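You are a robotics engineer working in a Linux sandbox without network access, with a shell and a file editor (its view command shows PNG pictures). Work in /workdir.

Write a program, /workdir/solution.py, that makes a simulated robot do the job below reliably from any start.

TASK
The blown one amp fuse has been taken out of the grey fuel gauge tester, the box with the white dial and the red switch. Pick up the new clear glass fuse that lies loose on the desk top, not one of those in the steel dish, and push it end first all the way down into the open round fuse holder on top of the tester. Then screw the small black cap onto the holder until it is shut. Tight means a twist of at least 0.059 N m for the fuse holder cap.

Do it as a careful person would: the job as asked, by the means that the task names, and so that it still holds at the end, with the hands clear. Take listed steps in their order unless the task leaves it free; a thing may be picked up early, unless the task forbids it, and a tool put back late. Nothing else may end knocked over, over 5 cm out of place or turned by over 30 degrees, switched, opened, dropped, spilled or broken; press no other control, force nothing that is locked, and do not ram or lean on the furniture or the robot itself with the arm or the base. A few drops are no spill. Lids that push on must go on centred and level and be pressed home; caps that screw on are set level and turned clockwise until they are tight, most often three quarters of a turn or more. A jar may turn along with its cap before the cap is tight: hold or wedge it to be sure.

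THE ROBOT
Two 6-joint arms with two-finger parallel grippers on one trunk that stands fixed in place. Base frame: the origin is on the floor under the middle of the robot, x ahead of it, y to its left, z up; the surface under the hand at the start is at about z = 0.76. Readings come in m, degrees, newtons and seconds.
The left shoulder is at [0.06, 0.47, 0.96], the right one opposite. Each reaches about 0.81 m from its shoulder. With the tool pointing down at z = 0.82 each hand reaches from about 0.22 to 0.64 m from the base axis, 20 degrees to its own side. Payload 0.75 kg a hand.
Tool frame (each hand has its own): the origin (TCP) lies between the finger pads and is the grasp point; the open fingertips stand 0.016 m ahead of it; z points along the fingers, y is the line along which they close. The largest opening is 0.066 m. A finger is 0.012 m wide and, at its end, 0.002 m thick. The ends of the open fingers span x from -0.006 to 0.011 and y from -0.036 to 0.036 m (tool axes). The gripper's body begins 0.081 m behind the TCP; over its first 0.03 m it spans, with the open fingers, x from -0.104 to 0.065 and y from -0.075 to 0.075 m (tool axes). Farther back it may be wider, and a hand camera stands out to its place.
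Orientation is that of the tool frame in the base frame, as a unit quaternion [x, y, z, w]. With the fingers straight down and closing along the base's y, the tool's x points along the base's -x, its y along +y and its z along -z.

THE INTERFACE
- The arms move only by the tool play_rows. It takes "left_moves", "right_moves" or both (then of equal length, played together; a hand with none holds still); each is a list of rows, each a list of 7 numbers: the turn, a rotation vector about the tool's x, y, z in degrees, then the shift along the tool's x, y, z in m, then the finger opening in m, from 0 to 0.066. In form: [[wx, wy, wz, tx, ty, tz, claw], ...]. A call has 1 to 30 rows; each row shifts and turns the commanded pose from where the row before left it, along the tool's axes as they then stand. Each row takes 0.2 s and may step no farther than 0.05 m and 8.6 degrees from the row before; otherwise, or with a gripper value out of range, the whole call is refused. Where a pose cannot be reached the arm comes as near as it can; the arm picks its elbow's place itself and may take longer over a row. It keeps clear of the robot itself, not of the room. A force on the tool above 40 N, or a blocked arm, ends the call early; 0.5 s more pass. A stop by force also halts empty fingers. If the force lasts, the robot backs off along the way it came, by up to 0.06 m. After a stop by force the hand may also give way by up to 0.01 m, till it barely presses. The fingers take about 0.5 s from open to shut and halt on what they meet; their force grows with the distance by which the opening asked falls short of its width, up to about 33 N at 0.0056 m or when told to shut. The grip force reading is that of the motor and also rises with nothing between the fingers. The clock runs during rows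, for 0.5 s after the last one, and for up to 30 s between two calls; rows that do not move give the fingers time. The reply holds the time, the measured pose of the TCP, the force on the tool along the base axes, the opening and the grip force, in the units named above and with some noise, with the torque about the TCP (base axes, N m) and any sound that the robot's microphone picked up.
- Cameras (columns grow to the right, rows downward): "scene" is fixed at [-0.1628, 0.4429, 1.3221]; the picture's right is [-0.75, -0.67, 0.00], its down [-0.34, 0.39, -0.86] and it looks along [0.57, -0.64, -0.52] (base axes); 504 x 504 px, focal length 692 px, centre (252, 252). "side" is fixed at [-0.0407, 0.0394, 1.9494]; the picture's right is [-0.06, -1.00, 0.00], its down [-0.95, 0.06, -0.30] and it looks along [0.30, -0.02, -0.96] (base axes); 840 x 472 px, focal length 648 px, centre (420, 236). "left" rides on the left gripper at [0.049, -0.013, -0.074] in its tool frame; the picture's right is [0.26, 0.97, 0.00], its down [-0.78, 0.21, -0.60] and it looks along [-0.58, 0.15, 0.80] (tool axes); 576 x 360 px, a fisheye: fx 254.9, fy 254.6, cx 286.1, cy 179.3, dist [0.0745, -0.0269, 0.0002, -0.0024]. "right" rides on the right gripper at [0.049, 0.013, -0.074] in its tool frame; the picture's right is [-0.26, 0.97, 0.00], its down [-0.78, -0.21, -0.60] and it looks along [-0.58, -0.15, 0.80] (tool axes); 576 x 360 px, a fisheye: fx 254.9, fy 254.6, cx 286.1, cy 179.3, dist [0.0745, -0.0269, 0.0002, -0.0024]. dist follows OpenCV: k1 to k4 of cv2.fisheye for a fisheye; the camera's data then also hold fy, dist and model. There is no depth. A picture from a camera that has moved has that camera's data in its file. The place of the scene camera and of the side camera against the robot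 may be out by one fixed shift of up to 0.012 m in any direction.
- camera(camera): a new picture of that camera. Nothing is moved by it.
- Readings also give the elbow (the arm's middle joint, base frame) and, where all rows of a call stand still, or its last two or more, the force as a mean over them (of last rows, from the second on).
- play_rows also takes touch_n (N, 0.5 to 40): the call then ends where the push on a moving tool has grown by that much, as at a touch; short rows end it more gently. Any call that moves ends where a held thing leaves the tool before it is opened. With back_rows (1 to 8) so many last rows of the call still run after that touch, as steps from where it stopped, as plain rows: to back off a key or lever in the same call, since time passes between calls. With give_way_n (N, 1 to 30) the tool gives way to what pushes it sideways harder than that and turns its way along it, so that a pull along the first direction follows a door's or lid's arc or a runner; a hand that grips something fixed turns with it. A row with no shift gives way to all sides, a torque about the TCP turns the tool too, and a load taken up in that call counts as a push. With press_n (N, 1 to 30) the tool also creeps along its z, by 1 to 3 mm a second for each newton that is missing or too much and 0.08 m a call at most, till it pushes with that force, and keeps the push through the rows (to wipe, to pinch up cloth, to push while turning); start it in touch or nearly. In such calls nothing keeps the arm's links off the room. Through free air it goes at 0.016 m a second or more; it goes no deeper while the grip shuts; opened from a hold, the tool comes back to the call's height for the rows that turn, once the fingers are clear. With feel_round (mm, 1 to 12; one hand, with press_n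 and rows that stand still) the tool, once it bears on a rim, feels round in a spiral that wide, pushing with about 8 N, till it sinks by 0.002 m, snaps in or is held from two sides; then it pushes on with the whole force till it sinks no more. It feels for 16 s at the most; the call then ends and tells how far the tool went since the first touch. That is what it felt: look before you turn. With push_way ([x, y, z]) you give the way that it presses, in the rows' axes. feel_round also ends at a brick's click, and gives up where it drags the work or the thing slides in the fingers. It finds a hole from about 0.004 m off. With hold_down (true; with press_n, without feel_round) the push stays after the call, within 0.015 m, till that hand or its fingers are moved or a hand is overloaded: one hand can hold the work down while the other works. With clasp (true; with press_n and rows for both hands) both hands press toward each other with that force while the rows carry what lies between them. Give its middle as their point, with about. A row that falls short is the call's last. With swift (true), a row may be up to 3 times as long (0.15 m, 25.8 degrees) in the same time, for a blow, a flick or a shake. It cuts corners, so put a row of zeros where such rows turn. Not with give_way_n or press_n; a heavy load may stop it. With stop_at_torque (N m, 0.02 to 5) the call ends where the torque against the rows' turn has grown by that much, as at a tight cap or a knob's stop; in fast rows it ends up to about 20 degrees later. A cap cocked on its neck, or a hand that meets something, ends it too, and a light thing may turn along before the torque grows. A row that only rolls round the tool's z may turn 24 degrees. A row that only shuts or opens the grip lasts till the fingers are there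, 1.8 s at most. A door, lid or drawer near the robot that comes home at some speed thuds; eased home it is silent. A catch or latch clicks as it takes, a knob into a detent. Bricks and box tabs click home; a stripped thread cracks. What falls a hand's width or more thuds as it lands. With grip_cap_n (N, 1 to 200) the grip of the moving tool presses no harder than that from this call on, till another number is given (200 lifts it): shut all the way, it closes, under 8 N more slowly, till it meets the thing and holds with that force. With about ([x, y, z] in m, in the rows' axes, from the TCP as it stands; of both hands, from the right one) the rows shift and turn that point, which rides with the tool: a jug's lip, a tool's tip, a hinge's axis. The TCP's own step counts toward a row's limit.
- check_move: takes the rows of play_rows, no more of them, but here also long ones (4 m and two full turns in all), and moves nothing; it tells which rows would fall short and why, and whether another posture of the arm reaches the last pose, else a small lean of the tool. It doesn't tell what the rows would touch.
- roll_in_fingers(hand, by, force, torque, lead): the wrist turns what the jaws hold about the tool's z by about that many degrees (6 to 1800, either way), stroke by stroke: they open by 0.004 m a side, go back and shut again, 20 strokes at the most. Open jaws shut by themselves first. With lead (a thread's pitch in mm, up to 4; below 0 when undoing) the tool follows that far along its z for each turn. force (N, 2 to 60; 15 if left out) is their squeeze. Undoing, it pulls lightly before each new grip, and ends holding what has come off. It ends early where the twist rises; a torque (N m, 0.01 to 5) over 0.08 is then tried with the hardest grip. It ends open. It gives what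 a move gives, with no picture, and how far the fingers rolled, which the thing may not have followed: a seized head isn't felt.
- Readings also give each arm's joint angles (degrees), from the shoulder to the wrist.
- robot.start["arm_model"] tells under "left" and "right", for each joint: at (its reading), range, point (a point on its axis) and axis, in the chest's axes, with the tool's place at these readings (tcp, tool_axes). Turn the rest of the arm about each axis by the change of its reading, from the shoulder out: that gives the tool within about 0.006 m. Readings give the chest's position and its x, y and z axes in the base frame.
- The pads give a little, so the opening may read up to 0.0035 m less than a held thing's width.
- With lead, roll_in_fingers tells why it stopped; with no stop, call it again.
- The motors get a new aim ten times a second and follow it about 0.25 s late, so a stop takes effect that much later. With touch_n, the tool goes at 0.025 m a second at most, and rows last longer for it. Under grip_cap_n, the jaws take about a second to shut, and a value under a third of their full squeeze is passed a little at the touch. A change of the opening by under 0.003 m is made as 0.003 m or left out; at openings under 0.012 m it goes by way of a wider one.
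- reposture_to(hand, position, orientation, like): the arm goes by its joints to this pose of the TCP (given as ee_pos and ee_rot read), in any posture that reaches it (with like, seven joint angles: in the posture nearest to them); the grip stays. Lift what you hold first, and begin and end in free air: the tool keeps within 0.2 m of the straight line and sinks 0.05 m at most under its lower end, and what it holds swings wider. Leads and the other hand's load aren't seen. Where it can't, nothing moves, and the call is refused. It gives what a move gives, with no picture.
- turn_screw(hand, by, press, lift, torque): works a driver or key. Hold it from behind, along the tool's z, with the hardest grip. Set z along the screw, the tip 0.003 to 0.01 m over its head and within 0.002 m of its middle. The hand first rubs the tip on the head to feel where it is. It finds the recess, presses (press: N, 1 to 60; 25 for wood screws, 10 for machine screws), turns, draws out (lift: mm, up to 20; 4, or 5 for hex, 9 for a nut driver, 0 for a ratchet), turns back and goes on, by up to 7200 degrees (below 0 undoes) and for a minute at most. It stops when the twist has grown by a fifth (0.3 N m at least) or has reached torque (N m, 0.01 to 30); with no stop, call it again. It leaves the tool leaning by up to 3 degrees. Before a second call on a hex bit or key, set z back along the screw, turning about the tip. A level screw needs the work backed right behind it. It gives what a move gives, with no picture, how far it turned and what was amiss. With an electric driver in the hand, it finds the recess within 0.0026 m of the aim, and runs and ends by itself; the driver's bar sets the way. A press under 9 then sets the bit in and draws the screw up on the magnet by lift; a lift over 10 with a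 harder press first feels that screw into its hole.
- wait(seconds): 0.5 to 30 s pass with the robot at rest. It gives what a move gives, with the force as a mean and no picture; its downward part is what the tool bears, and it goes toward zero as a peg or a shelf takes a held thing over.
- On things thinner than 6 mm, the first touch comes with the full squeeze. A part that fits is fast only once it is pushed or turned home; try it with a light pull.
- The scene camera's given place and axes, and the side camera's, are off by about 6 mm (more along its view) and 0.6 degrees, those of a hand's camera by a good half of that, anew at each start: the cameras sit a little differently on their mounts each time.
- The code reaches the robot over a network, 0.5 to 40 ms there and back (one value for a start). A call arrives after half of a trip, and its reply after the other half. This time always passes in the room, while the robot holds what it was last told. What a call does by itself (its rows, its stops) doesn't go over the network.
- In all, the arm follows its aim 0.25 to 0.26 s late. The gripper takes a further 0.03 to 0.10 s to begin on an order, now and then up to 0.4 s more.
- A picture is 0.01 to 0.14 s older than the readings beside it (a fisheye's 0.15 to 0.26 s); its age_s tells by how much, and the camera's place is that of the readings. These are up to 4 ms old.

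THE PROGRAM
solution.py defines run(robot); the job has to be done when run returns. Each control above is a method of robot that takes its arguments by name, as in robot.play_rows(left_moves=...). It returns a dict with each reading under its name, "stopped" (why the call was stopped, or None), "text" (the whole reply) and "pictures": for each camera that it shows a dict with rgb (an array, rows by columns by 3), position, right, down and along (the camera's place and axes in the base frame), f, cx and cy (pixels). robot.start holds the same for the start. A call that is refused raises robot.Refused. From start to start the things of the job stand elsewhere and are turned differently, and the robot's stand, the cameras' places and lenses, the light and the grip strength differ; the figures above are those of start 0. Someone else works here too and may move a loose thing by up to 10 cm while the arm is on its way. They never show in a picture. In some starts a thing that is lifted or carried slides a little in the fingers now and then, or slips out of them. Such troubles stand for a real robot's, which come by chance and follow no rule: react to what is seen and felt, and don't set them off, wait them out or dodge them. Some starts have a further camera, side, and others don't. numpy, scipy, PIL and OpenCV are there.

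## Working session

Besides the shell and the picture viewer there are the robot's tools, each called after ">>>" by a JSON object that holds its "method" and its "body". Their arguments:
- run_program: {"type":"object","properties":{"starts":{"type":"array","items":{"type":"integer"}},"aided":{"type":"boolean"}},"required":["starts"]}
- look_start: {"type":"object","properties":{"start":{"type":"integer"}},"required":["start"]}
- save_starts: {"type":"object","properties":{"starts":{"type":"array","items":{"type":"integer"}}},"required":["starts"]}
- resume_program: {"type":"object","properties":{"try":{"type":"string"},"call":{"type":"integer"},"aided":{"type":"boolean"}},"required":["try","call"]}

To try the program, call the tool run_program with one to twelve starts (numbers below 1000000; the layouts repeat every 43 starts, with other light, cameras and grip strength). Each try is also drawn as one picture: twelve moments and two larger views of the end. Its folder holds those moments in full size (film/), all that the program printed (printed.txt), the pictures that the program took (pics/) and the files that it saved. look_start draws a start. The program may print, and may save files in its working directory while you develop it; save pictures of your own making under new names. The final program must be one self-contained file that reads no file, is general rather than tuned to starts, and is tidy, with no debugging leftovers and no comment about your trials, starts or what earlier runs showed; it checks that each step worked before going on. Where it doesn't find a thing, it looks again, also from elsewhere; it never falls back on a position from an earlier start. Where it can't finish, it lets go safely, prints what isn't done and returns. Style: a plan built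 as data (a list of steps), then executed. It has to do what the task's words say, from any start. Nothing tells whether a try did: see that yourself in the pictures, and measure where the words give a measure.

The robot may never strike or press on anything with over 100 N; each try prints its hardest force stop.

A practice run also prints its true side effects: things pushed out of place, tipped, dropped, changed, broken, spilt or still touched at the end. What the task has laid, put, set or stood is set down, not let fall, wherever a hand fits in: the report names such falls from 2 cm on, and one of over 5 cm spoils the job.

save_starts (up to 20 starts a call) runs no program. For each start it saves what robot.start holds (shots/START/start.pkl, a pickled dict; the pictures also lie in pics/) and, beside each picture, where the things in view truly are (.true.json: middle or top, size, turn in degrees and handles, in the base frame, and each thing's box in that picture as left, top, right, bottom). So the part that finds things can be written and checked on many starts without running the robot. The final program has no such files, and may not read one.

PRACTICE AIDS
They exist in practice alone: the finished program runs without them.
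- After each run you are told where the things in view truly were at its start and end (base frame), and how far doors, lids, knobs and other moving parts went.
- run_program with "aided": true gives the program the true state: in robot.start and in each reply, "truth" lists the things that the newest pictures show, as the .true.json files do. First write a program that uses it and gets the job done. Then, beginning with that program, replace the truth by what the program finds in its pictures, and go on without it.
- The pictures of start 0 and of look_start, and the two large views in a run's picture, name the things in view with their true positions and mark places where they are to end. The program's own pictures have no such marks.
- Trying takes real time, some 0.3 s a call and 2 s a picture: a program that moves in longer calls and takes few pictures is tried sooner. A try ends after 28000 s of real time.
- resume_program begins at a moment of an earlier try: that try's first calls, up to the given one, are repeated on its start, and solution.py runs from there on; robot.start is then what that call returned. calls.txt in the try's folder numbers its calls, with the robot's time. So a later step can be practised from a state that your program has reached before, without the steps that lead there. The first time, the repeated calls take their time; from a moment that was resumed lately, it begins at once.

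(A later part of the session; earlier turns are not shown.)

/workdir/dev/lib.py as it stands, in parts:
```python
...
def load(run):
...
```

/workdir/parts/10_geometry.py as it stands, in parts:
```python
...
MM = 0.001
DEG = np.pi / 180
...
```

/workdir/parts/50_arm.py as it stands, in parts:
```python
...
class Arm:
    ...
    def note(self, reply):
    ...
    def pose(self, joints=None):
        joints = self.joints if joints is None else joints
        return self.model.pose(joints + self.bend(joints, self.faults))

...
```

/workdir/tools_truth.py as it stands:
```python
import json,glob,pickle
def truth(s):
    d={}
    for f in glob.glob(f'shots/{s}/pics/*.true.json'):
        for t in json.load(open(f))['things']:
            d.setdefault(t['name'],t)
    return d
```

>>> {"method": "run_program", "body": {"starts": [7,8,9,10,11,16,22,26], "aided": true}}

```text
start 7: the program ran to its end; ended at 489 s after 439 calls; force stops 2, the hardest at 40 N; side effects: none; picture: runs/023_start7/film.png
truly, at the start (base frame, m): one amp fuse middle [0.42, -0.11, 0.763], turned -90.0 degrees; tester fuse holder top [0.436, 0.054, 0.794], turned 46.0 degrees; fuel gauge tester middle [0.379, 0.036, 0.795], turned 46.0 degrees; fuse holder cap middle [0.49, -0.13, 0.77], turned -90.0 degrees; fuel gauge needle middle [0.354, -0.006, 0.812], turned to -0.0 degrees (shut 0.0, open 100.0); tester battery middle [0.318, 0.034, 0.796], turned 46.0 degrees; tester switch middle [0.408, 0.024, 0.814], turned to -10.0 degrees (shut -10.0, open 10.0); smoked five amp fuse middle [0.66, -0.138, 0.767], turned -90.0 degrees; fifteen amp fuse middle [0.664, -0.126, 0.767], turned -95.0 degrees; five amp fuse middle [0.66, -0.114, 0.767], turned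 -85.0 degrees; fuse dish middle [0.66, -0.115, 0.77], turned -90.0 degrees; smoked one amp fuse middle [0.685, -0.12, 0.767], turned 0.0 degrees; soldering iron middle [0.771, -0.28, 0.8], turned 0.0 degrees; test probe middle [0.564, 0.212, 0.768], turned 108.0 degrees; monitor power key middle [0.79, -0.087, 0.842], slid to -0.0 (shut 0.0, open 0.001); test probe middle [0.589, 0.203, 0.768], turned 104.0 degrees
truly, at the end (base frame, m): one amp fuse middle [0.437, 0.055, 0.81], turned -159.0 degrees; tester fuse holder top [0.437, 0.055, 0.794], turned 45.0 degrees; fuel gauge tester middle [0.38, 0.039, 0.795], turned 45.0 degrees; tester battery middle [0.318, 0.037, 0.796], turned 45.0 degrees; fuse holder cap middle [0.437, 0.055, 0.821], turned 126.0 degrees; tester switch middle [0.408, 0.027, 0.814], turned to -10.0 degrees (shut -10.0, open 10.0)
truly, parts that move: fuel gauge needle turns from 0 (shut) to 100 (open) degrees: -0 at the start, -0 to -0 on the way, 0 at the end; tester switch turns from -10 (shut) to 10 (open) degrees: -10 at the start, -10 to -10 on the way, -10 at the end; monitor power key slides from 0 (shut) to 1 (open) mm: -0 at the start, -0 to -0 on the way, -0 at the end; multimeter dial turns from 0 (shut) to 135 (open) degrees: 0 at the start, 0 to 0 on the way, 0 at the end
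done: find the tester, the fuse and the cap
calibrated right [0.29 0.32 0.26 0.33 0.22 0.32 0.36 0.3  0.21 0.25 0.19 0.22]
route fuse [ 0.4183 -0.1134  0.7632] 0.88 right -1 45 None
picked [ 0.7 -0.  19.4] 0.0046
in hand 0.95 [0.4 0.1]
landed [0. 0. 0.] [ 0.5 -0.  -6.5]
done: put the fuse into the holder
trouble, trying to push the fuse all the way down: the left arm was stopped: stopped in row 8 (left hand): the force on the tool passed its limit at 40 N (the readings are from after the stop); the commanded pose is now the measured one
calibrated left [0.26 0.49 0.3  0.29 0.23 0.36 0.37 0.58 0.28 0.29 0.17 0.17]
press [15.4 15.6 15.7 15.6 15.7] [12.3, -13.3, 20.5]
done: push the fuse all the way down
route cap [ 0.4886 -0.134   0.77  ] 0.77 right 0 30 None
picked [ 4.3 -0.  11.9] 0.0158
fuse top 0.85 [ 1.8 -1.6]
not tracked
in hand 0.66 [3.8 0.5]
landed [0. 0. 0.] [-0.6  2.   1.2]
fuse top 0.92 [-0.5 -1.1]
not tracked
in hand 0.65 [-3.4 -0.6]
landed [0. 0. 0.] [ 1.8  2.7 -0.6]
fuse top 0.96 [-1.4 -2. ]
not tracked
in hand 0.65 [-0.2  0. ]
landed [0. 0. 0.] [ 1.4  3.3 -7.5]
press [8.5 4.4 2.3 1.4 1.2 1.3 0.4 0.3 0.4 0.3 0.2] [4.9, 5.6, 18.5]
done: set the cap on the holder
trouble, trying to screw the cap tight: the left arm was stopped: stopped in row 5 (left hand): the force on the tool passed its limit at 40 N (the readings are from after the stop); the commanded pose is now the measured one
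twists [0.01 0.05 0.06 0.09 0.04 0.03 0.06 0.06 0.09 0.03 0.04 0.03 0.1  0.05 0.09 0.06 0.08 0.03 0.1  0.03 0.05 0.06 0.06 0.06 0.07 0.04 0.08 0.04 0.08 0.04 0.06 0.02 0.06
 0.11 0.17 0.17 0.18 0.23] [0.8 1.  8.7]
done: screw the cap tight
done: draw the hands back

start 8: the program ran to its end; ended at 383 s after 350 calls; force stops 0; side effects: none; picture: runs/023_start8/film.png
truly, at the start (base frame, m): one amp fuse middle [0.37, -0.06, 0.763], turned -90.0 degrees; tester fuse holder top [0.35, 0.022, 0.794], turned -111.0 degrees; fuel gauge tester middle [0.395, 0.06, 0.795], turned -111.0 degrees; fuel gauge needle middle [0.401, 0.109, 0.812], turned to -0.0 degrees (shut 0.0, open 100.0); tester switch middle [0.364, 0.06, 0.814], turned to -10.0 degrees (shut -10.0, open 10.0); tester battery middle [0.45, 0.087, 0.796], turned -111.0 degrees; fuse holder cap middle [0.44, -0.08, 0.77], turned -90.0 degrees; test probe middle [0.514, 0.262, 0.768], turned 108.0 degrees; test probe middle [0.54, 0.253, 0.768], turned 104.0 degrees; red lead plug middle [0.628, 0.27, 0.797], turned -70.0 degrees; black lead plug middle [0.61, 0.302, 0.797], turned -70.0 degrees; multimeter dial middle [0.663, 0.305, 0.801], turned to 0.0 degrees (shut 0.0, open 135.0); smoked five amp fuse middle [0.61, -0.088, 0.767], turned -90.0 degrees; five amp fuse middle [0.61, -0.064, 0.767], turned -85.0 degrees; fuse dish middle [0.61, -0.065, 0.77], turned -90.0 degrees; fifteen amp fuse middle [0.614, -0.076, 0.767], turned -95.0 degrees
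truly, at the end (base frame, m): one amp fuse middle [0.35, 0.021, 0.81], turned -155.0 degrees; tester fuse holder top [0.35, 0.021, 0.794], turned -111.0 degrees; fuel gauge tester middle [0.396, 0.059, 0.795], turned -111.0 degrees; fuel gauge needle middle [0.403, 0.107, 0.812], turned to 0.0 degrees (shut 0.0, open 100.0); test probe middle [0.514, 0.262, 0.768], turned 108.0 degrees; tester switch middle [0.365, 0.058, 0.814], turned to -10.0 degrees (shut -10.0, open 10.0); test probe middle [0.54, 0.253, 0.768], turned 104.0 degrees; fuse holder cap middle [0.35, 0.021, 0.821], turned 98.0 degrees; tester battery middle [0.452, 0.085, 0.796], turned -111.0 degrees
truly, parts that move: fuel gauge needle turns from 0 (shut) to 100 (open) degrees: -0 at the start, -0 to -0 on the way, 0 at the end; tester switch turns from -10 (shut) to 10 (open) degrees: -10 at the start, -10 to -10 on the way, -10 at the end; multimeter dial turns from 0 (shut) to 135 (open) degrees: 0 at the start, 0 to 0 on the way, 0 at the end; monitor power key slides from 0 (shut) to 1 (open) mm: -0 at the start, -0 to -0 on the way, -0 at the end
done: find the tester, the fuse and the cap
calibrated right [0.22 0.39 0.32 0.28 0.28 0.34 0.3  0.35 0.21 0.27 0.27 0.31]
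route fuse [ 0.3818 -0.0693  0.7632] 0.62 right -2 45 None
picked [-0.4 -0.  20.4] 0.0047
in hand 0.88 [1.2 0.4]
landed [0. 0. 0.] [ 0.3  0.8 -6.1]
done: put the fuse into the holder
calibrated left [0.25 0.25 0.23 0.25 0.31 0.37 0.22 0.26 0.28 0.34 0.38 0.35]
press [25.1 24.5 21.4 19.1 16.8 16.8 16.8 16.9 16.8] [8.1, -13.8, 20.0]
done: push the fuse all the way down
route cap [ 0.4507 -0.0902  0.77  ] 0.94 right 30 15 None
picked [ 5.   0.  12.4] 0.0155
fuse top 0.99 [ 0.  -0.1]
in hand 0.69 [-0.9  0.2]
landed [0. 0. 0.] [ 1.7  0.8 -0.8]
fuse top 0.99 [0.4 0.6]
in hand 0.69 [-0.2 -0.1]
landed [0. 0. 0.] [ 0.5 -0.1 -7.1]
press [8.9 7.  4.2 1.6 1.5 1.5 1.5 1.4] [0.5, 4.5, 19.0]
done: set the cap on the holder
twists [ 0.03  0.06 -0.01  0.04  0.03  0.01 -0.    0.11  0.    0.04  0.05  0.04  0.02 -0.05 -0.02 -0.01  0.    0.01  0.04  0.03 -0.01  0.05  0.05 -0.    0.04  0.07  0.03  0.05
  0.11  0.09  0.15  0.18  0.17  0.38] [0.1 0.1 8.6]
done: screw the cap tight
done: draw the hands back

start 9: the program ran to its end; ended at 891 s after 737 calls; force stops 3, the hardest at 48 N; side effects: tester was pushed out of place; picture: runs/023_start9/film.png
truly, at the start (base frame, m): one amp fuse middle [0.42, -0.11, 0.763], turned -90.0 degrees; tester fuse holder top [0.394, 0.14, 0.794], turned 94.0 degrees; fuel gauge tester middle [0.37, 0.086, 0.795], turned 94.0 degrees; tester switch middle [0.397, 0.1, 0.814], turned to -10.0 degrees (shut -10.0, open 10.0); fuel gauge needle middle [0.384, 0.039, 0.812], turned to -0.0 degrees (shut 0.0, open 100.0); tester battery middle [0.331, 0.038, 0.796], turned 94.0 degrees; test probe middle [0.564, 0.212, 0.768], turned 108.0 degrees; fuse holder cap middle [0.49, -0.13, 0.77], turned -90.0 degrees; test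 probe middle [0.589, 0.203, 0.768], turned 104.0 degrees; black lead plug middle [0.66, 0.252, 0.797], turned -70.0 degrees; red lead plug middle [0.678, 0.22, 0.797], turned -70.0 degrees; keyboard tray middle [0.489, 0.07, 0.648], slid to 0.0 (shut 0.0, open 0.28); multimeter dial middle [0.713, 0.255, 0.801], turned to 0.0 degrees (shut 0.0, open 135.0); multimeter middle [0.727, 0.261, 0.78], turned -70.0 degrees; test lead middle [0.716, 0.269, 0.764]; smoked five amp fuse middle [0.66, -0.138, 0.767], turned -90.0 degrees
truly, at the end (base frame, m): tester fuse holder top [0.328, -0.047, 0.794], turned 51.0 degrees; fuel gauge tester middle [0.273, -0.07, 0.795], turned 51.0 degrees; test probe middle [0.564, 0.212, 0.768], turned 108.0 degrees; black lead plug middle [0.66, 0.252, 0.797], turned -70.0 degrees; test probe middle [0.589, 0.203, 0.768], turned 104.0 degrees; red lead plug middle [0.678, 0.22, 0.797], turned -70.0 degrees; multimeter dial middle [0.713, 0.255, 0.801], turned to 0.0 degrees (shut 0.0, open 135.0); test lead middle [0.716, 0.269, 0.764]; multimeter middle [0.727, 0.261, 0.78], turned -70.0 degrees; test lead middle [0.737, 0.267, 0.766]; cut cable tie middle [0.772, 0.334, 0.762], turned -179.0 degrees; caliper slider middle [0.849, 0.441, 0.794], slid to 0.0 (shut 0.0, open 0.15); fuel sending unit middle [0.851, 0.618, 0.795], turned 42.0 degrees; keyboard tray middle [0.489, 0.07, 0.648], slid to 0.0 (shut 0.0, open 0.28); sender cable middle [0.751, 0.64, 0.782]; digital caliper middle [0.921, 0.436, 0.788], turned 3.0 degrees
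truly, parts that move: tester switch turns from -10 (shut) to 10 (open) degrees: -10 at the start, -10 to -10 on the way, -10 at the end; fuel gauge needle turns from 0 (shut) to 100 (open) degrees: -0 at the start, -0 to -0 on the way, 0 at the end; keyboard tray slides from 0 (shut) to 280 (open) mm: 0 at the start, 0 to 0 on the way, 0 at the end; multimeter dial turns from 0 (shut) to 135 (open) degrees: 0 at the start, 0 to 0 on the way, 0 at the end; monitor power key slides from 0 (shut) to 1 (open) mm: -0 at the start, -0 to -0 on the way, -0 at the end; soldering iron power key slides from 0 (shut) to 1 (open) mm: -0 at the start, -0 to -0 on the way, -0 at the end; monitor screen turns from -4 (shut) to 14 (open) degrees: 0 at the start, 0 to 0 on the way, 0 at the end; caliper slider slides from 0 (shut) to 150 (open) mm: 0 at the start, 0 to 0 on the way, 0 at the end
nd the cap
calibrated right [0.2  0.23 0.35 0.33 0.27 0.27 0.24 0.17 0.25 0.17 0.23 0.34]
route fuse [ 0.4176 -0.1092  0.7632] 1.05 right -1 0 [array([ 0.322 , -0.028 ,  0.7632]), np.float64(2.8797932657906435)]
picked [ 3.3 -0.  12.8] 0.0047
calibrated left [0.27 0.28 0.38 0.33 0.59 0.38 0.31 0.27 0.21 0.26 0.33 0.19]
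route fuse [ 0.3357 -0.0223  0.7632] 0.94 left 345 45 None
picked [ 0.8  0.  19.3] 0.0047
in hand 0.92 [0.2 0. ]
landed [0. 0. 0.] [ 0.2 -0.1 -6.6]
done: put the fuse into the holder
press [21.8 21.2 19.  16.4 14.7 14.7 14.5 14.5 14.6] [9.8, -9.2, 22.6]
done: push the fuse all the way down
route cap [ 0.4881 -0.1294  0.77  ] 0.94 right 30 15 [array([ 0.322, -0.048,  0.77 ]), np.float64(1.0471975511965976)]
picked [ 3.7  0.  12.9] 0.0157
route cap [ 0.3368 -0.042   0.77  ] 0.81 left 300 15 None
picked [ 2.4  0.  13.5] 0.016
fuse top 0.98 [ 1.1 -1.2]
in hand 0.84 [-1.   0.4]
landed [0. 0. 0.] [ 0.7 -0.6 -8.7]
trouble, trying to set the cap on the holder: the left arm was stopped: stopped in row 1 (left hand): the force on the tool passed its limit at 48 N (the readings are from after the stop); the commanded pose is now the measured one
trouble, trying to set the cap on the holder: the left arm was stopped: stopped in row 10 (left hand): the force on the tool passed its limit at 40 N (the readings are from after the stop); the commanded pose is now the measured one
trouble, trying to set the cap on the holder: the left arm was stopped: stopped in row 1 (left hand): the force on the tool passed its limit at 40 N (the readings are from after the stop); the commanded pose is now the measured one
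route cap [0.4649 0.1385 0.77  ] 1.03 left 180 0 None
picked [ 5.1  0.  11.9] 0.0
trouble, trying to set the cap on the holder: the fingers missed the cap
route cap [0.6698 0.323  0.77  ] 0.63 left 0 30 None
picked [ 1.9 -0.  12.6] 0.0
trouble, trying to set the cap on the holder: the fingers missed the cap
route cap [0.6151 0.3755 0.77  ] 0.94 left 0 15 None
picked [ 0.2 -0.  12. ] 0.0
trouble, trying to set the cap on the holder: the fingers missed the cap
route cap [0.5545 0.3347 0.77  ] 0.94 left 0 15 None
picked [ 0.1 -0.  11.1] 0.0
trouble, trying to set the cap on the holder: the fingers missed the cap
route cap [0.5336 0.3585 0.77  ] 0.94 left 0 15 None
picked [ 5.4  0.  13.6] 0.0
trouble, trying to set the cap on the holder: the fingers missed the cap
not done: set the cap on the holder
not done: screw the cap tight
not done: draw the hands back

start 10: the program ran to its end; ended at 432 s after 404 calls; force stops 0; side effects: none; picture: runs/023_start10/film.png
truly, at the start (base frame, m): one amp fuse middle [0.42, -0.06, 0.763], turned -90.0 degrees; tester fuse holder top [0.408, 0.092, 0.794], turned 88.0 degrees; fuel gauge tester middle [0.378, 0.041, 0.795], turned 88.0 degrees; tester switch middle [0.406, 0.052, 0.814], turned to -10.0 degrees (shut -10.0, open 10.0); fuel gauge needle middle [0.387, -0.007, 0.812], turned to -0.0 degrees (shut 0.0, open 100.0); tester battery middle [0.333, -0.002, 0.796], turned 88.0 degrees; fuse holder cap middle [0.49, -0.08, 0.77], turned -90.0 degrees; test probe middle [0.564, 0.262, 0.768], turned 108.0 degrees; test probe middle [0.589, 0.253, 0.768], turned 104.0 degrees; black lead plug middle [0.66, 0.302, 0.797], turned -70.0 degrees; red lead plug middle [0.678, 0.27, 0.797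], turned -70.0 degrees
truly, at the end (base frame, m): one amp fuse middle [0.412, 0.095, 0.81], turned -24.0 degrees; tester fuse holder top [0.412, 0.095, 0.794], turned 88.0 degrees; fuel gauge tester middle [0.382, 0.044, 0.795], turned 88.0 degrees; fuse holder cap middle [0.412, 0.095, 0.821], turned 104.0 degrees; tester switch middle [0.41, 0.054, 0.814], turned to -10.0 degrees (shut -10.0, open 10.0); test probe middle [0.564, 0.262, 0.768], turned 108.0 degrees
truly, parts that move: tester switch turns from -10 (shut) to 10 (open) degrees: -10 at the start, -10 to -10 on the way, -10 at the end; fuel gauge needle turns from 0 (shut) to 100 (open) degrees: -0 at the start, -0 to -0 on the way, 0 at the end; monitor power key slides from 0 (shut) to 1 (open) mm: -0 at the start, -0 to -0 on the way, -0 at the end; multimeter dial turns from 0 (shut) to 135 (open) degrees: 0 at the start, 0 to 0 on the way, 0 at the end; soldering iron power key slides from 0 (shut) to 1 (open) mm: -0 at the start, -0 to -0 on the way, -0 at the end
done: find the tester, the fuse and the cap
calibrated right [0.2  0.34 0.28 0.3  0.23 0.26 0.22 0.16 0.28 0.21 0.25 0.25]
route fuse [ 0.4199 -0.0565  0.7632] 0.92 right 88 15 [array([ 0.422 , -0.088 ,  0.7632]), np.float64(0.2617993877991494)]
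picked [ 2.3  0.  14.4] 0.031
route fuse [ 0.4255 -0.0851  0.7632] 0.76 right 107 45 None
picked [-0.8  0.  20.9] 0.0049
not tracked
in hand 0.95 [ 1.  -0.1]
landed [0. 0. 0.] [ 0.2  0.  -4.3]
done: put the fuse into the holder
calibrated left [0.3  0.34 0.38 0.67 0.41 0.4  0.72 0.45 0.37 0.4 ]
press [25.2 24.1 22.5 19.  16.7 14.9 14.8 15.  15.1 15.1] [8.8, -8.8, 22.2]
done: push the fuse all the way down
route cap [ 0.49   -0.0764  0.77  ] 0.55 right 0 30 None
picked [ 1.9  0.  12.7] 0.0159
fuse top 0.96 [ 1.8 -1.6]
in hand 0.84 [ 0.  -0.2]
landed [0. 0. 0.] [-0.7 -0.  -7.3]
press [8.7 6.6 4.1 2.5 2.4 2.2 2.3 2.2] [1.4, 5.4, 14.3]
done: set the cap on the holder
twists [-0.03 -0.04 -0.03 -0.03 -0.02 -0.03 -0.02 -0.02 -0.03 -0.01 -0.01 -0.02 -0.01 -0.02 -0.04 -0.02 -0.07 -0.06 -0.02 -0.03 -0.02  0.07 -0.02  0.02 -0.   -0.06  0.09  0.06
 -0.04  0.07  0.11  0.06  0.15  0.17] [-0.2  0.2 10.9]
done: screw the cap tight
done: draw the hands back

start 11: the program ran to its end; ended at 661 s after 519 calls; force stops 0; side effects: none; picture: runs/023_start11/film.png
truly, at the start (base frame, m): one amp fuse middle [0.37, -0.11, 0.763], turned -90.0 degrees; tester fuse holder top [0.342, 0.052, 0.794], turned 92.0 degrees; fuel gauge tester middle [0.315, 0.0, 0.795], turned 92.0 degrees; tester switch middle [0.343, 0.012, 0.814], turned to -10.0 degrees (shut -10.0, open 10.0); fuel gauge needle middle [0.327, -0.048, 0.812], turned to -0.0 degrees (shut 0.0, open 100.0); tester battery middle [0.273, -0.047, 0.796], turned 92.0 degrees; fuse holder cap middle [0.44, -0.13, 0.77], turned -90.0 degrees; test probe middle [0.514, 0.212, 0.768], turned 108.0 degrees; test probe middle [0.539, 0.203, 0.768], turned 104.0 degrees; smoked five amp fuse middle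 [0.61, -0.138, 0.767], turned -90.0 degrees; red lead plug middle [0.628, 0.22, 0.797], turned -70.0 degrees; fifteen amp fuse middle [0.614, -0.126, 0.767], turned -95.0 degrees; five amp fuse middle [0.61, -0.114, 0.767], turned -85.0 degrees; black lead plug middle [0.61, 0.252, 0.797], turned -70.0 degrees; fuse dish middle [0.61, -0.115, 0.77], turned -90.0 degrees; smoked one amp fuse middle [0.635, -0.12, 0.767], turned 0.0 degrees
truly, at the end (base frame, m): one amp fuse middle [0.341, 0.053, 0.82], turned -145.0 degrees; tester fuse holder top [0.342, 0.052, 0.794], turned 92.0 degrees; fuel gauge tester middle [0.315, 0.0, 0.795], turned 92.0 degrees; test probe middle [0.514, 0.212, 0.768], turned 108.0 degrees; shop rag middle [0.558, -0.621, 0.771], its own corners [[0.585, -0.617, 0.761], [0.653, -0.674, 0.761], [0.55, -0.667, 0.771], [0.49, -0.6, 0.761]], 52% lying open
truly, parts that move: tester switch turns from -10 (shut) to 10 (open) degrees: -10 at the start, -10 to -10 on the way, -10 at the end; fuel gauge needle turns from 0 (shut) to 100 (open) degrees: -0 at the start, -0 to -0 on the way, 0 at the end; monitor power key slides from 0 (shut) to 1 (open) mm: -0 at the start, -0 to -0 on the way, -0 at the end; soldering iron power key slides from 0 (shut) to 1 (open) mm: -0 at the start, -0 to -0 on the way, -0 at the end
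done: find the tester, the fuse and the cap
calibrated right [0.28 0.25 0.28 0.27 0.29 0.34 0.28 0.2  0.15 0.23 0.26 0.23]
route fuse [ 0.3643 -0.1043  0.7632] 1.05 right 270 0 [array([ 0.362 , -0.128 ,  0.7632]), np.float64(0.5235987755982988)]
picked [ 4.3 -0.  12.8] 0.0308
route fuse [ 0.3618 -0.1281  0.7632] 0.95 right 120 45 None
picked [-0.6  0.  20.6] 0.0048
not tracked
in hand 0.93 [0.5 0.5]
landed [0. 0. 0.] [ 0.8  0.6 -6.7]
done: put the fuse into the holder
calibrated left [0.46 0.31 1.62 0.36 0.76 0.75 0.37 0.32 0.7  0.36 0.28 0.6 ]
trouble, trying to push the fuse all the way down: the left arm could not be calibrated
calibrated left [0.42 0.51 0.58 0.73 0.62 0.49 0.32 5.63 0.44 0.54 0.37 0.88]
trouble, trying to push the fuse all the way down: the left arm could not be calibrated
calibrated left [0.55 0.32 0.42 0.61 0.53 0.35 0.35 5.38 0.32 0.4  0.63 0.85]
trouble, trying to push the fuse all the way down: the left arm could not be calibrated
calibrated left [0.4  0.57 0.56 0.5  0.41 0.6  0.32 3.77 0.52 0.36 0.49 0.57]
trouble, trying to push the fuse all the way down: the left arm could not be calibrated
calibrated left [0.41 0.42 0.77 0.47 0.54 0.44 0.29 3.51 0.44 0.47 0.58]
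trouble, trying to push the fuse all the way down: the left arm could not be calibrated
calibrated left [0.4  0.26 0.43 0.33 0.39 0.27 0.42 4.28 0.51 0.4  0.46 0.6 ]
trouble, trying to push the fuse all the way down: the left arm could not be calibrated
calibrated left [0.33 0.42 0.46 0.36 0.35 0.34 0.32 3.95 0.51 0.72 0.75 0.42]
trouble, trying to push the fuse all the way down: the left arm could not be calibrated
calibrated left [0.51 0.41 0.45 0.6  0.57 0.3  0.41 3.66 0.44 0.39 0.53 0.98]
trouble, trying to push the fuse all the way down: the left arm could not be calibrated
not done: push the fuse all the way down
not done: set the cap on the holder
not done: screw the cap tight
not done: draw the hands back

start 16: the program ran to its end; ended at 421 s after 332 calls; force stops 0; side effects: none; picture: runs/023_start16/film.png
truly, at the start (base frame, m): one amp fuse middle [0.37, -0.11, 0.763], turned -90.0 degrees; tester fuse holder top [0.454, -0.024, 0.794], turned -81.0 degrees; fuel gauge tester middle [0.473, 0.032, 0.795], turned -81.0 degrees; fuel gauge needle middle [0.455, 0.077, 0.812], turned to -0.0 degrees (shut 0.0, open 100.0); tester switch middle [0.447, 0.016, 0.814], turned to -10.0 degrees (shut -10.0, open 10.0); tester battery middle [0.508, 0.083, 0.796], turned -81.0 degrees; test probe middle [0.514, 0.212, 0.768], turned 108.0 degrees; test probe middle [0.539, 0.203, 0.768], turned 104.0 degrees; fuse holder cap middle [0.44, -0.13, 0.77], turned -90.0 degrees; black lead plug middle [0.61, 0.252, 0.797], turned -70.0 degrees; red lead plug middle [0.628, 0.22, 0.797], turned -70.0 degrees; multimeter dial middle [0.663, 0.255, 0.801], turned to 0.0 degrees (shut 0.0, open 135.0); multimeter middle [0.678,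 0.26, 0.78], turned -70.0 degrees; test lead middle [0.667, 0.269, 0.764]; five amp fuse middle [0.61, -0.114, 0.767], turned -85.0 degrees; fuse dish middle [0.61, -0.115, 0.77], turned -90.0 degrees
truly, at the end (base frame, m): one amp fuse middle [0.37, -0.11, 0.763], turned -90.0 degrees; tester fuse holder top [0.454, -0.024, 0.794], turned -81.0 degrees; fuel gauge tester middle [0.473, 0.032, 0.795], turned -81.0 degrees; fuse holder cap middle [0.44, -0.13, 0.77], turned -90.0 degrees
truly, parts that move: fuel gauge needle turns from 0 (shut) to 100 (open) degrees: -0 at the start, -0 to -0 on the way, -0 at the end; tester switch turns from -10 (shut) to 10 (open) degrees: -10 at the start, -10 to -10 on the way, -10 at the end; multimeter dial turns from 0 (shut) to 135 (open) degrees: 0 at the start, 0 to 0 on the way, 0 at the end; monitor power key slides from 0 (shut) to 1 (open) mm: -0 at the start, -0 to -0 on the way, -0 at the end
done: find the tester, the fuse and the cap
calibrated right [16.15  0.5   0.57  0.18  0.88  0.31 29.1   0.29  0.25  0.42]
trouble, trying to put the fuse into the holder: the right arm could not be calibrated
calibrated right [21.04  0.38  0.56  0.23  0.44  0.23 24.41  0.24  0.48  0.68]
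trouble, trying to put the fuse into the holder: the right arm could not be calibrated
calibrated right [12.25  0.91  0.48  0.37  2.7   0.46 20.92  4.32  0.68  2.28]
trouble, trying to put the fuse into the holder: the right arm could not be calibrated
calibrated right [ 9.91  0.29  0.55  0.26  0.81  0.42 24.71  0.28  0.45  0.46]
trouble, trying to put the fuse into the holder: the right arm could not be calibrated
calibrated right [10.63  0.82  0.37  0.34  2.32  0.36 22.26  2.9   0.48  1.08]
trouble, trying to put the fuse into the holder: the right arm could not be calibrated
calibrated right [ 2.38  9.69  0.22  0.41  0.41  0.92  0.28 27.64  0.4   0.66  0.38]
trouble, trying to put the fuse into the holder: the right arm could not be calibrated
calibrated right [ 8.06  0.25  0.47  0.27  0.74  0.32 23.35  0.26  0.46  0.31]
trouble, trying to put the fuse into the holder: the right arm could not be calibrated
calibrated right [ 9.08  0.26  0.56  0.34  0.67  0.4  23.21  0.26  0.53  0.38]
trouble, trying to put the fuse into the holder: the right arm could not be calibrated
not done: put the fuse into the holder
not done: push the fuse all the way down
not done: set the cap on the holder
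not done: screw the cap tight
not done: draw the hands back

start 22: the program ran to its end; ended at 487 s after 453 calls; force stops 0; side effects: none; picture: runs/023_start22/film.png
truly, at the start (base frame, m): one amp fuse middle [0.42, -0.01, 0.763], turned -90.0 degrees; tester fuse holder top [0.453, 0.06, 0.794], turned 3.0 degrees; fuel gauge tester middle [0.4, 0.086, 0.795], turned 3.0 degrees; tester battery middle [0.353, 0.127, 0.796], turned 3.0 degrees; fuel gauge needle middle [0.352, 0.073, 0.812], turned to -0.0 degrees (shut 0.0, open 100.0); tester switch middle [0.412, 0.059, 0.814], turned to -10.0 degrees (shut -10.0, open 10.0); fuse holder cap middle [0.49, -0.03, 0.77], turned -90.0 degrees; test probe middle [0.564, 0.312, 0.768], turned 108.0 degrees; test probe middle [0.589, 0.303, 0.768], turned 104.0 degrees; red lead plug middle [0.678, 0.32, 0.797], turned -70.0 degrees; black lead plug middle [0.66, 0.352, 0.797], turned -70.0 degrees; five amp fuse middle [0.66, -0.014, 0.767], turned -85.0 degrees; fuse dish middle [0.66, -0.015, 0.77], turned -90.0 degrees; smoked five amp fuse middle [0.66, -0.038, 0.767], turned -90.0 degrees; multimeter dial middle [0.713, 0.355, 0.801], turned to 0.0 degrees (shut 0.0, open 135.0); fifteen amp fuse middle [0.664, -0.026, 0.767], turned -95.0 degrees
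truly, at the end (base frame, m): one amp fuse middle [0.454, 0.063, 0.81], turned -91.0 degrees; tester fuse holder top [0.454, 0.063, 0.794], turned 1.0 degrees; fuel gauge tester middle [0.401, 0.091, 0.795], turned 1.0 degrees; tester battery middle [0.356, 0.133, 0.796], turned 1.0 degrees; fuel gauge needle middle [0.354, 0.079, 0.812], turned to 0.0 degrees (shut 0.0, open 100.0); tester switch middle [0.413, 0.062, 0.814], turned to -10.0 degrees (shut -10.0, open 10.0); test probe middle [0.564, 0.312, 0.768], turned 108.0 degrees; fuse holder cap middle [0.454, 0.063, 0.821], turned 87.0 degrees
truly, parts that move: fuel gauge needle turns from 0 (shut) to 100 (open) degrees: -0 at the start, -0 to -0 on the way, 0 at the end; tester switch turns from -10 (shut) to 10 (open) degrees: -10 at the start, -10 to -10 on the way, -10 at the end; multimeter dial turns from 0 (shut) to 135 (open) degrees: 0 at the start, 0 to 0 on the way, 0 at the end; monitor power key slides from 0 (shut) to 1 (open) mm: -0 at the start, -0 to -0 on the way, -0 at the end; soldering iron power key slides from 0 (shut) to 1 (open) mm: -0 at the start, -0 to -0 on the way, -0 at the end
done: find the tester, the fuse and the cap
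calibrated right [0.36 0.47 0.37 0.34 0.17 0.22 0.39 0.95 0.85 0.56 0.42 0.3 ]
route fuse [ 0.4212 -0.0024  0.7632] 0.62 right 90 15 [array([ 0.402 , -0.028 ,  0.7632]), np.float64(0.0)]
picked [ 2.6  0.  14.3] 0.0309
route fuse [ 0.4033 -0.0274  0.7632] 0.84 right 89 45 None
picked [-0.7 -0.  20.8] 0.0048
not tracked
in hand 0.73 [ 1.4 -0.5]
landed [0. 0. 0.] [ 1.   1.3 -6.9]
done: put the fuse into the holder
calibrated left [0.35 0.66 0.42 0.37 0.38 0.51 0.27 0.38 0.74 0.44 0.42]
press [26.4 24.3 23.5 20.7 20.6 18.  17.9 15.9 14.7 14.8 14.8 14.8 15. ] [10.1, -10.7, 16.0]
done: push the fuse all the way down
route cap [ 0.4922 -0.021   0.77  ] 0.65 right 60 30 None
picked [ 4.5  0.  11.9] 0.0158
fuse top 0.94 [ 0.6 -0.2]
in hand 0.75 [3.2 0.2]
landed [0. 0. 0.] [0.9 2.7 0.7]
fuse top 0.86 [-0.1 -0.6]
in hand 0.76 [0. 0.]
landed [0. 0. 0.] [ 0.1  0.9 -7.5]
press [8.5 7.1 7.1 5.2 3.3 1.9 1.5 1.2 0.9 0.9 0.9 0.8] [6.7, 8.5, 12.8]
done: set the cap on the holder
twists [ 0.02  0.06  0.04  0.02  0.04  0.01  0.05 -0.    0.07  0.01  0.04  0.    0.05  0.01  0.04  0.04  0.01  0.05  0.03  0.06  0.03  0.06  0.08  0.01  0.14  0.05  0.03  0.03
  0.03  0.07  0.02  0.05  0.09  0.14  0.11  0.19  0.16  0.28] [0.2 0.2 9.1]
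done: screw the cap tight
done: draw the hands back

start 26: the program ran to its end; ended at 1036 s after 1115 calls; force stops 8, the hardest at 56 N; side effects: none; picture: runs/023_start26/film.png
truly, at the start (base frame, m): one amp fuse middle [0.339, 0.255, 0.763], turned -45.0 degrees; tester fuse holder top [0.33, 0.314, 0.794], turned 45.0 degrees; fuel gauge tester middle [0.273, 0.298, 0.795], turned 45.0 degrees; fuel gauge needle middle [0.247, 0.256, 0.812], turned to -0.0 degrees (shut 0.0, open 100.0); tester switch middle [0.301, 0.286, 0.814], turned to -10.0 degrees (shut -10.0, open 10.0); monitor screen middle [0.498, 0.742, 0.981], turned to 0.0 degrees (shut -4.0, open 14.0); fuse holder cap middle [0.403, 0.29, 0.77], turned -45.0 degrees; five amp fuse middle [0.512, 0.422, 0.767], turned -40.0 degrees; fuse dish middle [0.513, 0.421, 0.77], turned -45.0 degrees; red lead plug middle [0.289, 0.671, 0.797], turned -25.0 degrees; tester battery middle [0.211, 0.297, 0.796], turned 45.0 degrees; fifteen amp fuse middle [0.523, 0.416, 0.767], turned -50.0 degrees; smoked one amp fuse middle [0.534, 0.435, 0.767], turned 45.0 degrees; smoked five amp fuse middle [0.529, 0.405, 0.767], turned -45.0 degrees; test probe middle [0.238, 0.596, 0.768], turned 149.0 degrees; black lead plug middle [0.253, 0.68, 0.797], turned -25.0 degrees
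truly, at the end (base frame, m): one amp fuse middle [0.331, 0.319, 0.81], turned 40.0 degrees; tester fuse holder top [0.33, 0.319, 0.794], turned 48.0 degrees; fuel gauge tester middle [0.275, 0.299, 0.795], turned 48.0 degrees; fuse holder cap middle [0.415, 0.281, 0.77], turned 20.0 degrees; tester switch middle [0.303, 0.288, 0.814], turned to -10.0 degrees (shut -10.0, open 10.0); fuel gauge needle middle [0.251, 0.256, 0.812], turned to 0.0 degrees (shut 0.0, open 100.0); smoked five amp fuse middle [0.529, 0.405, 0.767], turned -45.0 degrees; five amp fuse middle [0.512, 0.422, 0.767], turned -40.0 degrees; fuse dish middle [0.513, 0.421, 0.77], turned -45.0 degrees; tester battery middle [0.213, 0.294, 0.796], turned 48.0 degrees; fifteen amp fuse middle [0.523, 0.416, 0.767], turned -50.0 degrees; smoked one amp fuse middle [0.534, 0.435, 0.767], turned 45.0 degrees; soldering iron power key middle [0.687, 0.361, 0.809], slid to -0.0 (shut 0.0, open 0.001); soldering iron middle [0.708, 0.383, 0.8], turned 45.0 degrees; monitor power key middle [0.585, 0.532, 0.842], slid to -0.0 (shut 0.0, open 0.001); keyboard tray middle [0.261, 0.431, 0.648], slid to 0.0 (shut 0.0, open 0.28)
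truly, parts that move: fuel gauge needle turns from 0 (shut) to 100 (open) degrees: -0 at the start, -0 to -0 on the way, 0 at the end; tester switch turns from -10 (shut) to 10 (open) degrees: -10 at the start, -10 to -10 on the way, -10 at the end; monitor screen turns from -4 (shut) to 14 (open) degrees: 0 at the start, 0 to 0 on the way, 0 at the end; multimeter dial turns from 0 (shut) to 135 (open) degrees: 0 at the start, 0 to 0 on the way, 0 at the end; monitor power key slides from 0 (shut) to 1 (open) mm: -0 at the start, -0 to -0 on the way, -0 at the end; soldering iron power key slides from 0 (shut) to 1 (open) mm: -0 at the start, -0 to -0 on the way, -0 at the end; keyboard tray slides from 0 (shut) to 280 (open) mm: 0 at the start, 0 to 0 on the way, 0 at the end
 cap [0.3941 0.2751 0.77  ] 1.04 left 240 0 None
picked [ 3.4 -0.  11.7] 0.0148
fuse top 0.99 [-0.1 -0.5]
in hand 0.82 [ 0.8 -0.1]
landed [0. 0. 0.] [-0.1  0.6 -7.8]
trouble, trying to set the cap on the holder: the left arm was stopped: stopped in row 1 (left hand): the force on the tool passed its limit at 51 N (the readings are from after the stop); the commanded pose is now the measured one
route cap [0.3945 0.2773 0.77  ] 1.04 left 240 0 None
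picked [ 3.5 -0.  13.2] 0.0152
fuse top 0.99 [ 0.  -0.4]
in hand 0.64 [0.6 0. ]
landed [0. 0. 0.] [ 0.4  0.6 -7.3]
trouble, trying to set the cap on the holder: the left arm was stopped: stopped in row 1 (left hand): the force on the tool passed its limit at 40 N (the readings are from after the stop); the commanded pose is now the measured one
route cap [0.3973 0.2746 0.77  ] 1.04 left 240 0 None
picked [ 3.2  0.  12.3] 0.0148
fuse top 0.96 [ 0.8 -0.5]
in hand 0.63 [0.5 0. ]
landed [0. 0. 0.] [-1.   0.  -7.4]
trouble, trying to set the cap on the holder: the left arm was stopped: stopped in row 1 (left hand): the force on the tool passed its limit at 40 N (the readings are from after the stop); the commanded pose is now the measured one
route cap [0.3974 0.2728 0.77  ] 1.04 left 240 0 None
picked [ 4.4 -0.  12.1] 0.0148
fuse top 0.99 [ 0.6 -0.5]
in hand 0.89 [ 0.2 -0.1]
landed [0. 0. 0.] [-0.6  1.1 -7. ]
trouble, trying to set the cap on the holder: the left arm was stopped: stopped in row 1 (left hand): the force on the tool passed its limit at 47 N (the readings are from after the stop); the commanded pose is now the measured one
route cap [0.3976 0.2762 0.77  ] 1.04 left 240 0 None
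picked [ 3.7  0.  13.3] 0.0148
fuse top 0.99 [ 0.8 -0.4]
in hand 0.63 [0. 0.]
landed [0. 0. 0.] [ 0.   0.6 -7.1]
trouble, trying to set the cap on the holder: the left arm was stopped: stopped in row 1 (left hand): the force on the tool passed its limit at 56 N (the readings are from after the stop); the commanded pose is now the measured one
route cap [0.3992 0.2724 0.77  ] 1.04 left 210 0 None
picked [ 3.8  0.  12.1] 0.0155
fuse top 0.96 [ 0.8 -0.2]
in hand 0.9 [ 0.9 -0.1]
landed [0. 0. 0.] [ 0.5 -0.2 -7.8]
trouble, trying to set the cap on the holder: the left arm was stopped: stopped in row 1 (left hand): the force on the tool passed its limit at 40 N (the readings are from after the stop); the commanded pose is now the measured one
not done: set the cap on the holder
not done: screw the cap tight
not done: draw the hands back
```

```bash
cd /workdir && cat > dev/tr.py <<'EOF'
# tr.py RUN hand n0 n1 : true pose rel. holder, lead, joints lead, force
exec(open('dev/lib.py').read())
D,V,A=load(sys.argv[1]); h=sys.argv[2]; a=A[h]; n0,n1=int(sys.argv[3]),int(sys.argv[4])
for e in D['log']:
    if n0<=e['n']<=n1 and e['call']!='camera':
        a.joints,a.aim,a.faults,a.mount,a.opening=e['arms'][h]; a.note(e['rep']); r=e['rep']; p,ax=a.pose(); q=a.pose(a.aim)[0]
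        pt=np.array(eval(sys.argv[5]))*MM if len(sys.argv)>5 else np.zeros(3)
        print(e['n'],'/'.join(w for w in e['who'][1:4]),len(e['kw'].get(h+'_moves',[])),'at',((p+ax@pt-e['extra']['holder'])/MM).round(1),'aim',((q-p)/MM).round(1),'dq',((a.aim-a.joints)/DEG).round(1),'F',r[h+'_contact_force'],'o',round(r[h+'_opening']/MM,1),'STOP' if r['stopped'] else '')
EOF
cat > dev/stops.py <<'EOF'
import pickle,sys,glob
for run in sys.argv[1:]:
  for f in sorted(glob.glob(f'/workdir/runs/{run}*/log.pkl')):
    D=pickle.load(open(f,'rb'))
    for e in D['log']:
        if e['n']>0 and e['rep'].get('stopped'): print(f.split('/')[3],e['n'],e['who'][1:6],e['rep']['stopped'][:90])
EOF
python3 dev/stops.py 023
```

```text
023_start26 320 ['follow', 'shift', 'press', 'seat_cap', 'run'] stopped in row 1 (left hand): the force on the tool passed its limit at 50 N (the readings
023_start26 429 ['follow', 'shift', 'press', 'seat_cap', 'run'] stopped in row 1 (left hand): the force on the tool passed its limit at 48 N (the readings
023_start26 538 ['follow', 'shift', 'press', 'seat_cap', 'run'] stopped in row 1 (left hand): the force on the tool passed its limit at 51 N (the readings
023_start26 644 ['follow', 'shift', 'press', 'seat_cap', 'run'] stopped in row 1 (left hand): the force on the tool passed its limit at 40 N (the readings
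023_start26 754 ['follow', 'shift', 'press', 'seat_cap', 'run'] stopped in row 1 (left hand): the force on the tool passed its limit at 40 N (the readings
023_start26 862 ['follow', 'shift', 'press', 'seat_cap', 'run'] stopped in row 1 (left hand): the force on the tool passed its limit at 47 N (the readings
023_start26 968 ['follow', 'shift', 'press', 'seat_cap', 'run'] stopped in row 1 (left hand): the force on the tool passed its limit at 56 N (the readings
023_start26 1077 ['follow', 'shift', 'press', 'seat_cap', 'run'] stopped in row 1 (left hand): the force on the tool passed its limit at 40 N (the readings
023_start7 129 ['follow', 'sweep', 'travel', 'calibrate', 'use'] stopped in row 8 (left hand): the force on the tool passed its limit at 40 N (the readings
023_start7 371 ['follow', 'sweep', 'travel', 'approach', 'hover'] stopped in row 5 (left hand): the force on the tool passed its limit at 40 N (the readings
023_start9 400 ['follow', 'shift', 'press', 'seat_cap', 'run'] stopped in row 1 (left hand): the force on the tool passed its limit at 48 N (the readings
023_start9 423 ['follow', 'sweep', 'travel', 'views_of', 'confirm'] stopped in row 10 (left hand): the force on the tool passed its limit at 40 N (the reading
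023_start9 429 ['follow', 'sweep', 'travel', 'views_of', 'confirm'] stopped in row 1 (left hand): the force on the tool passed its limit at 40 N (the readings
```

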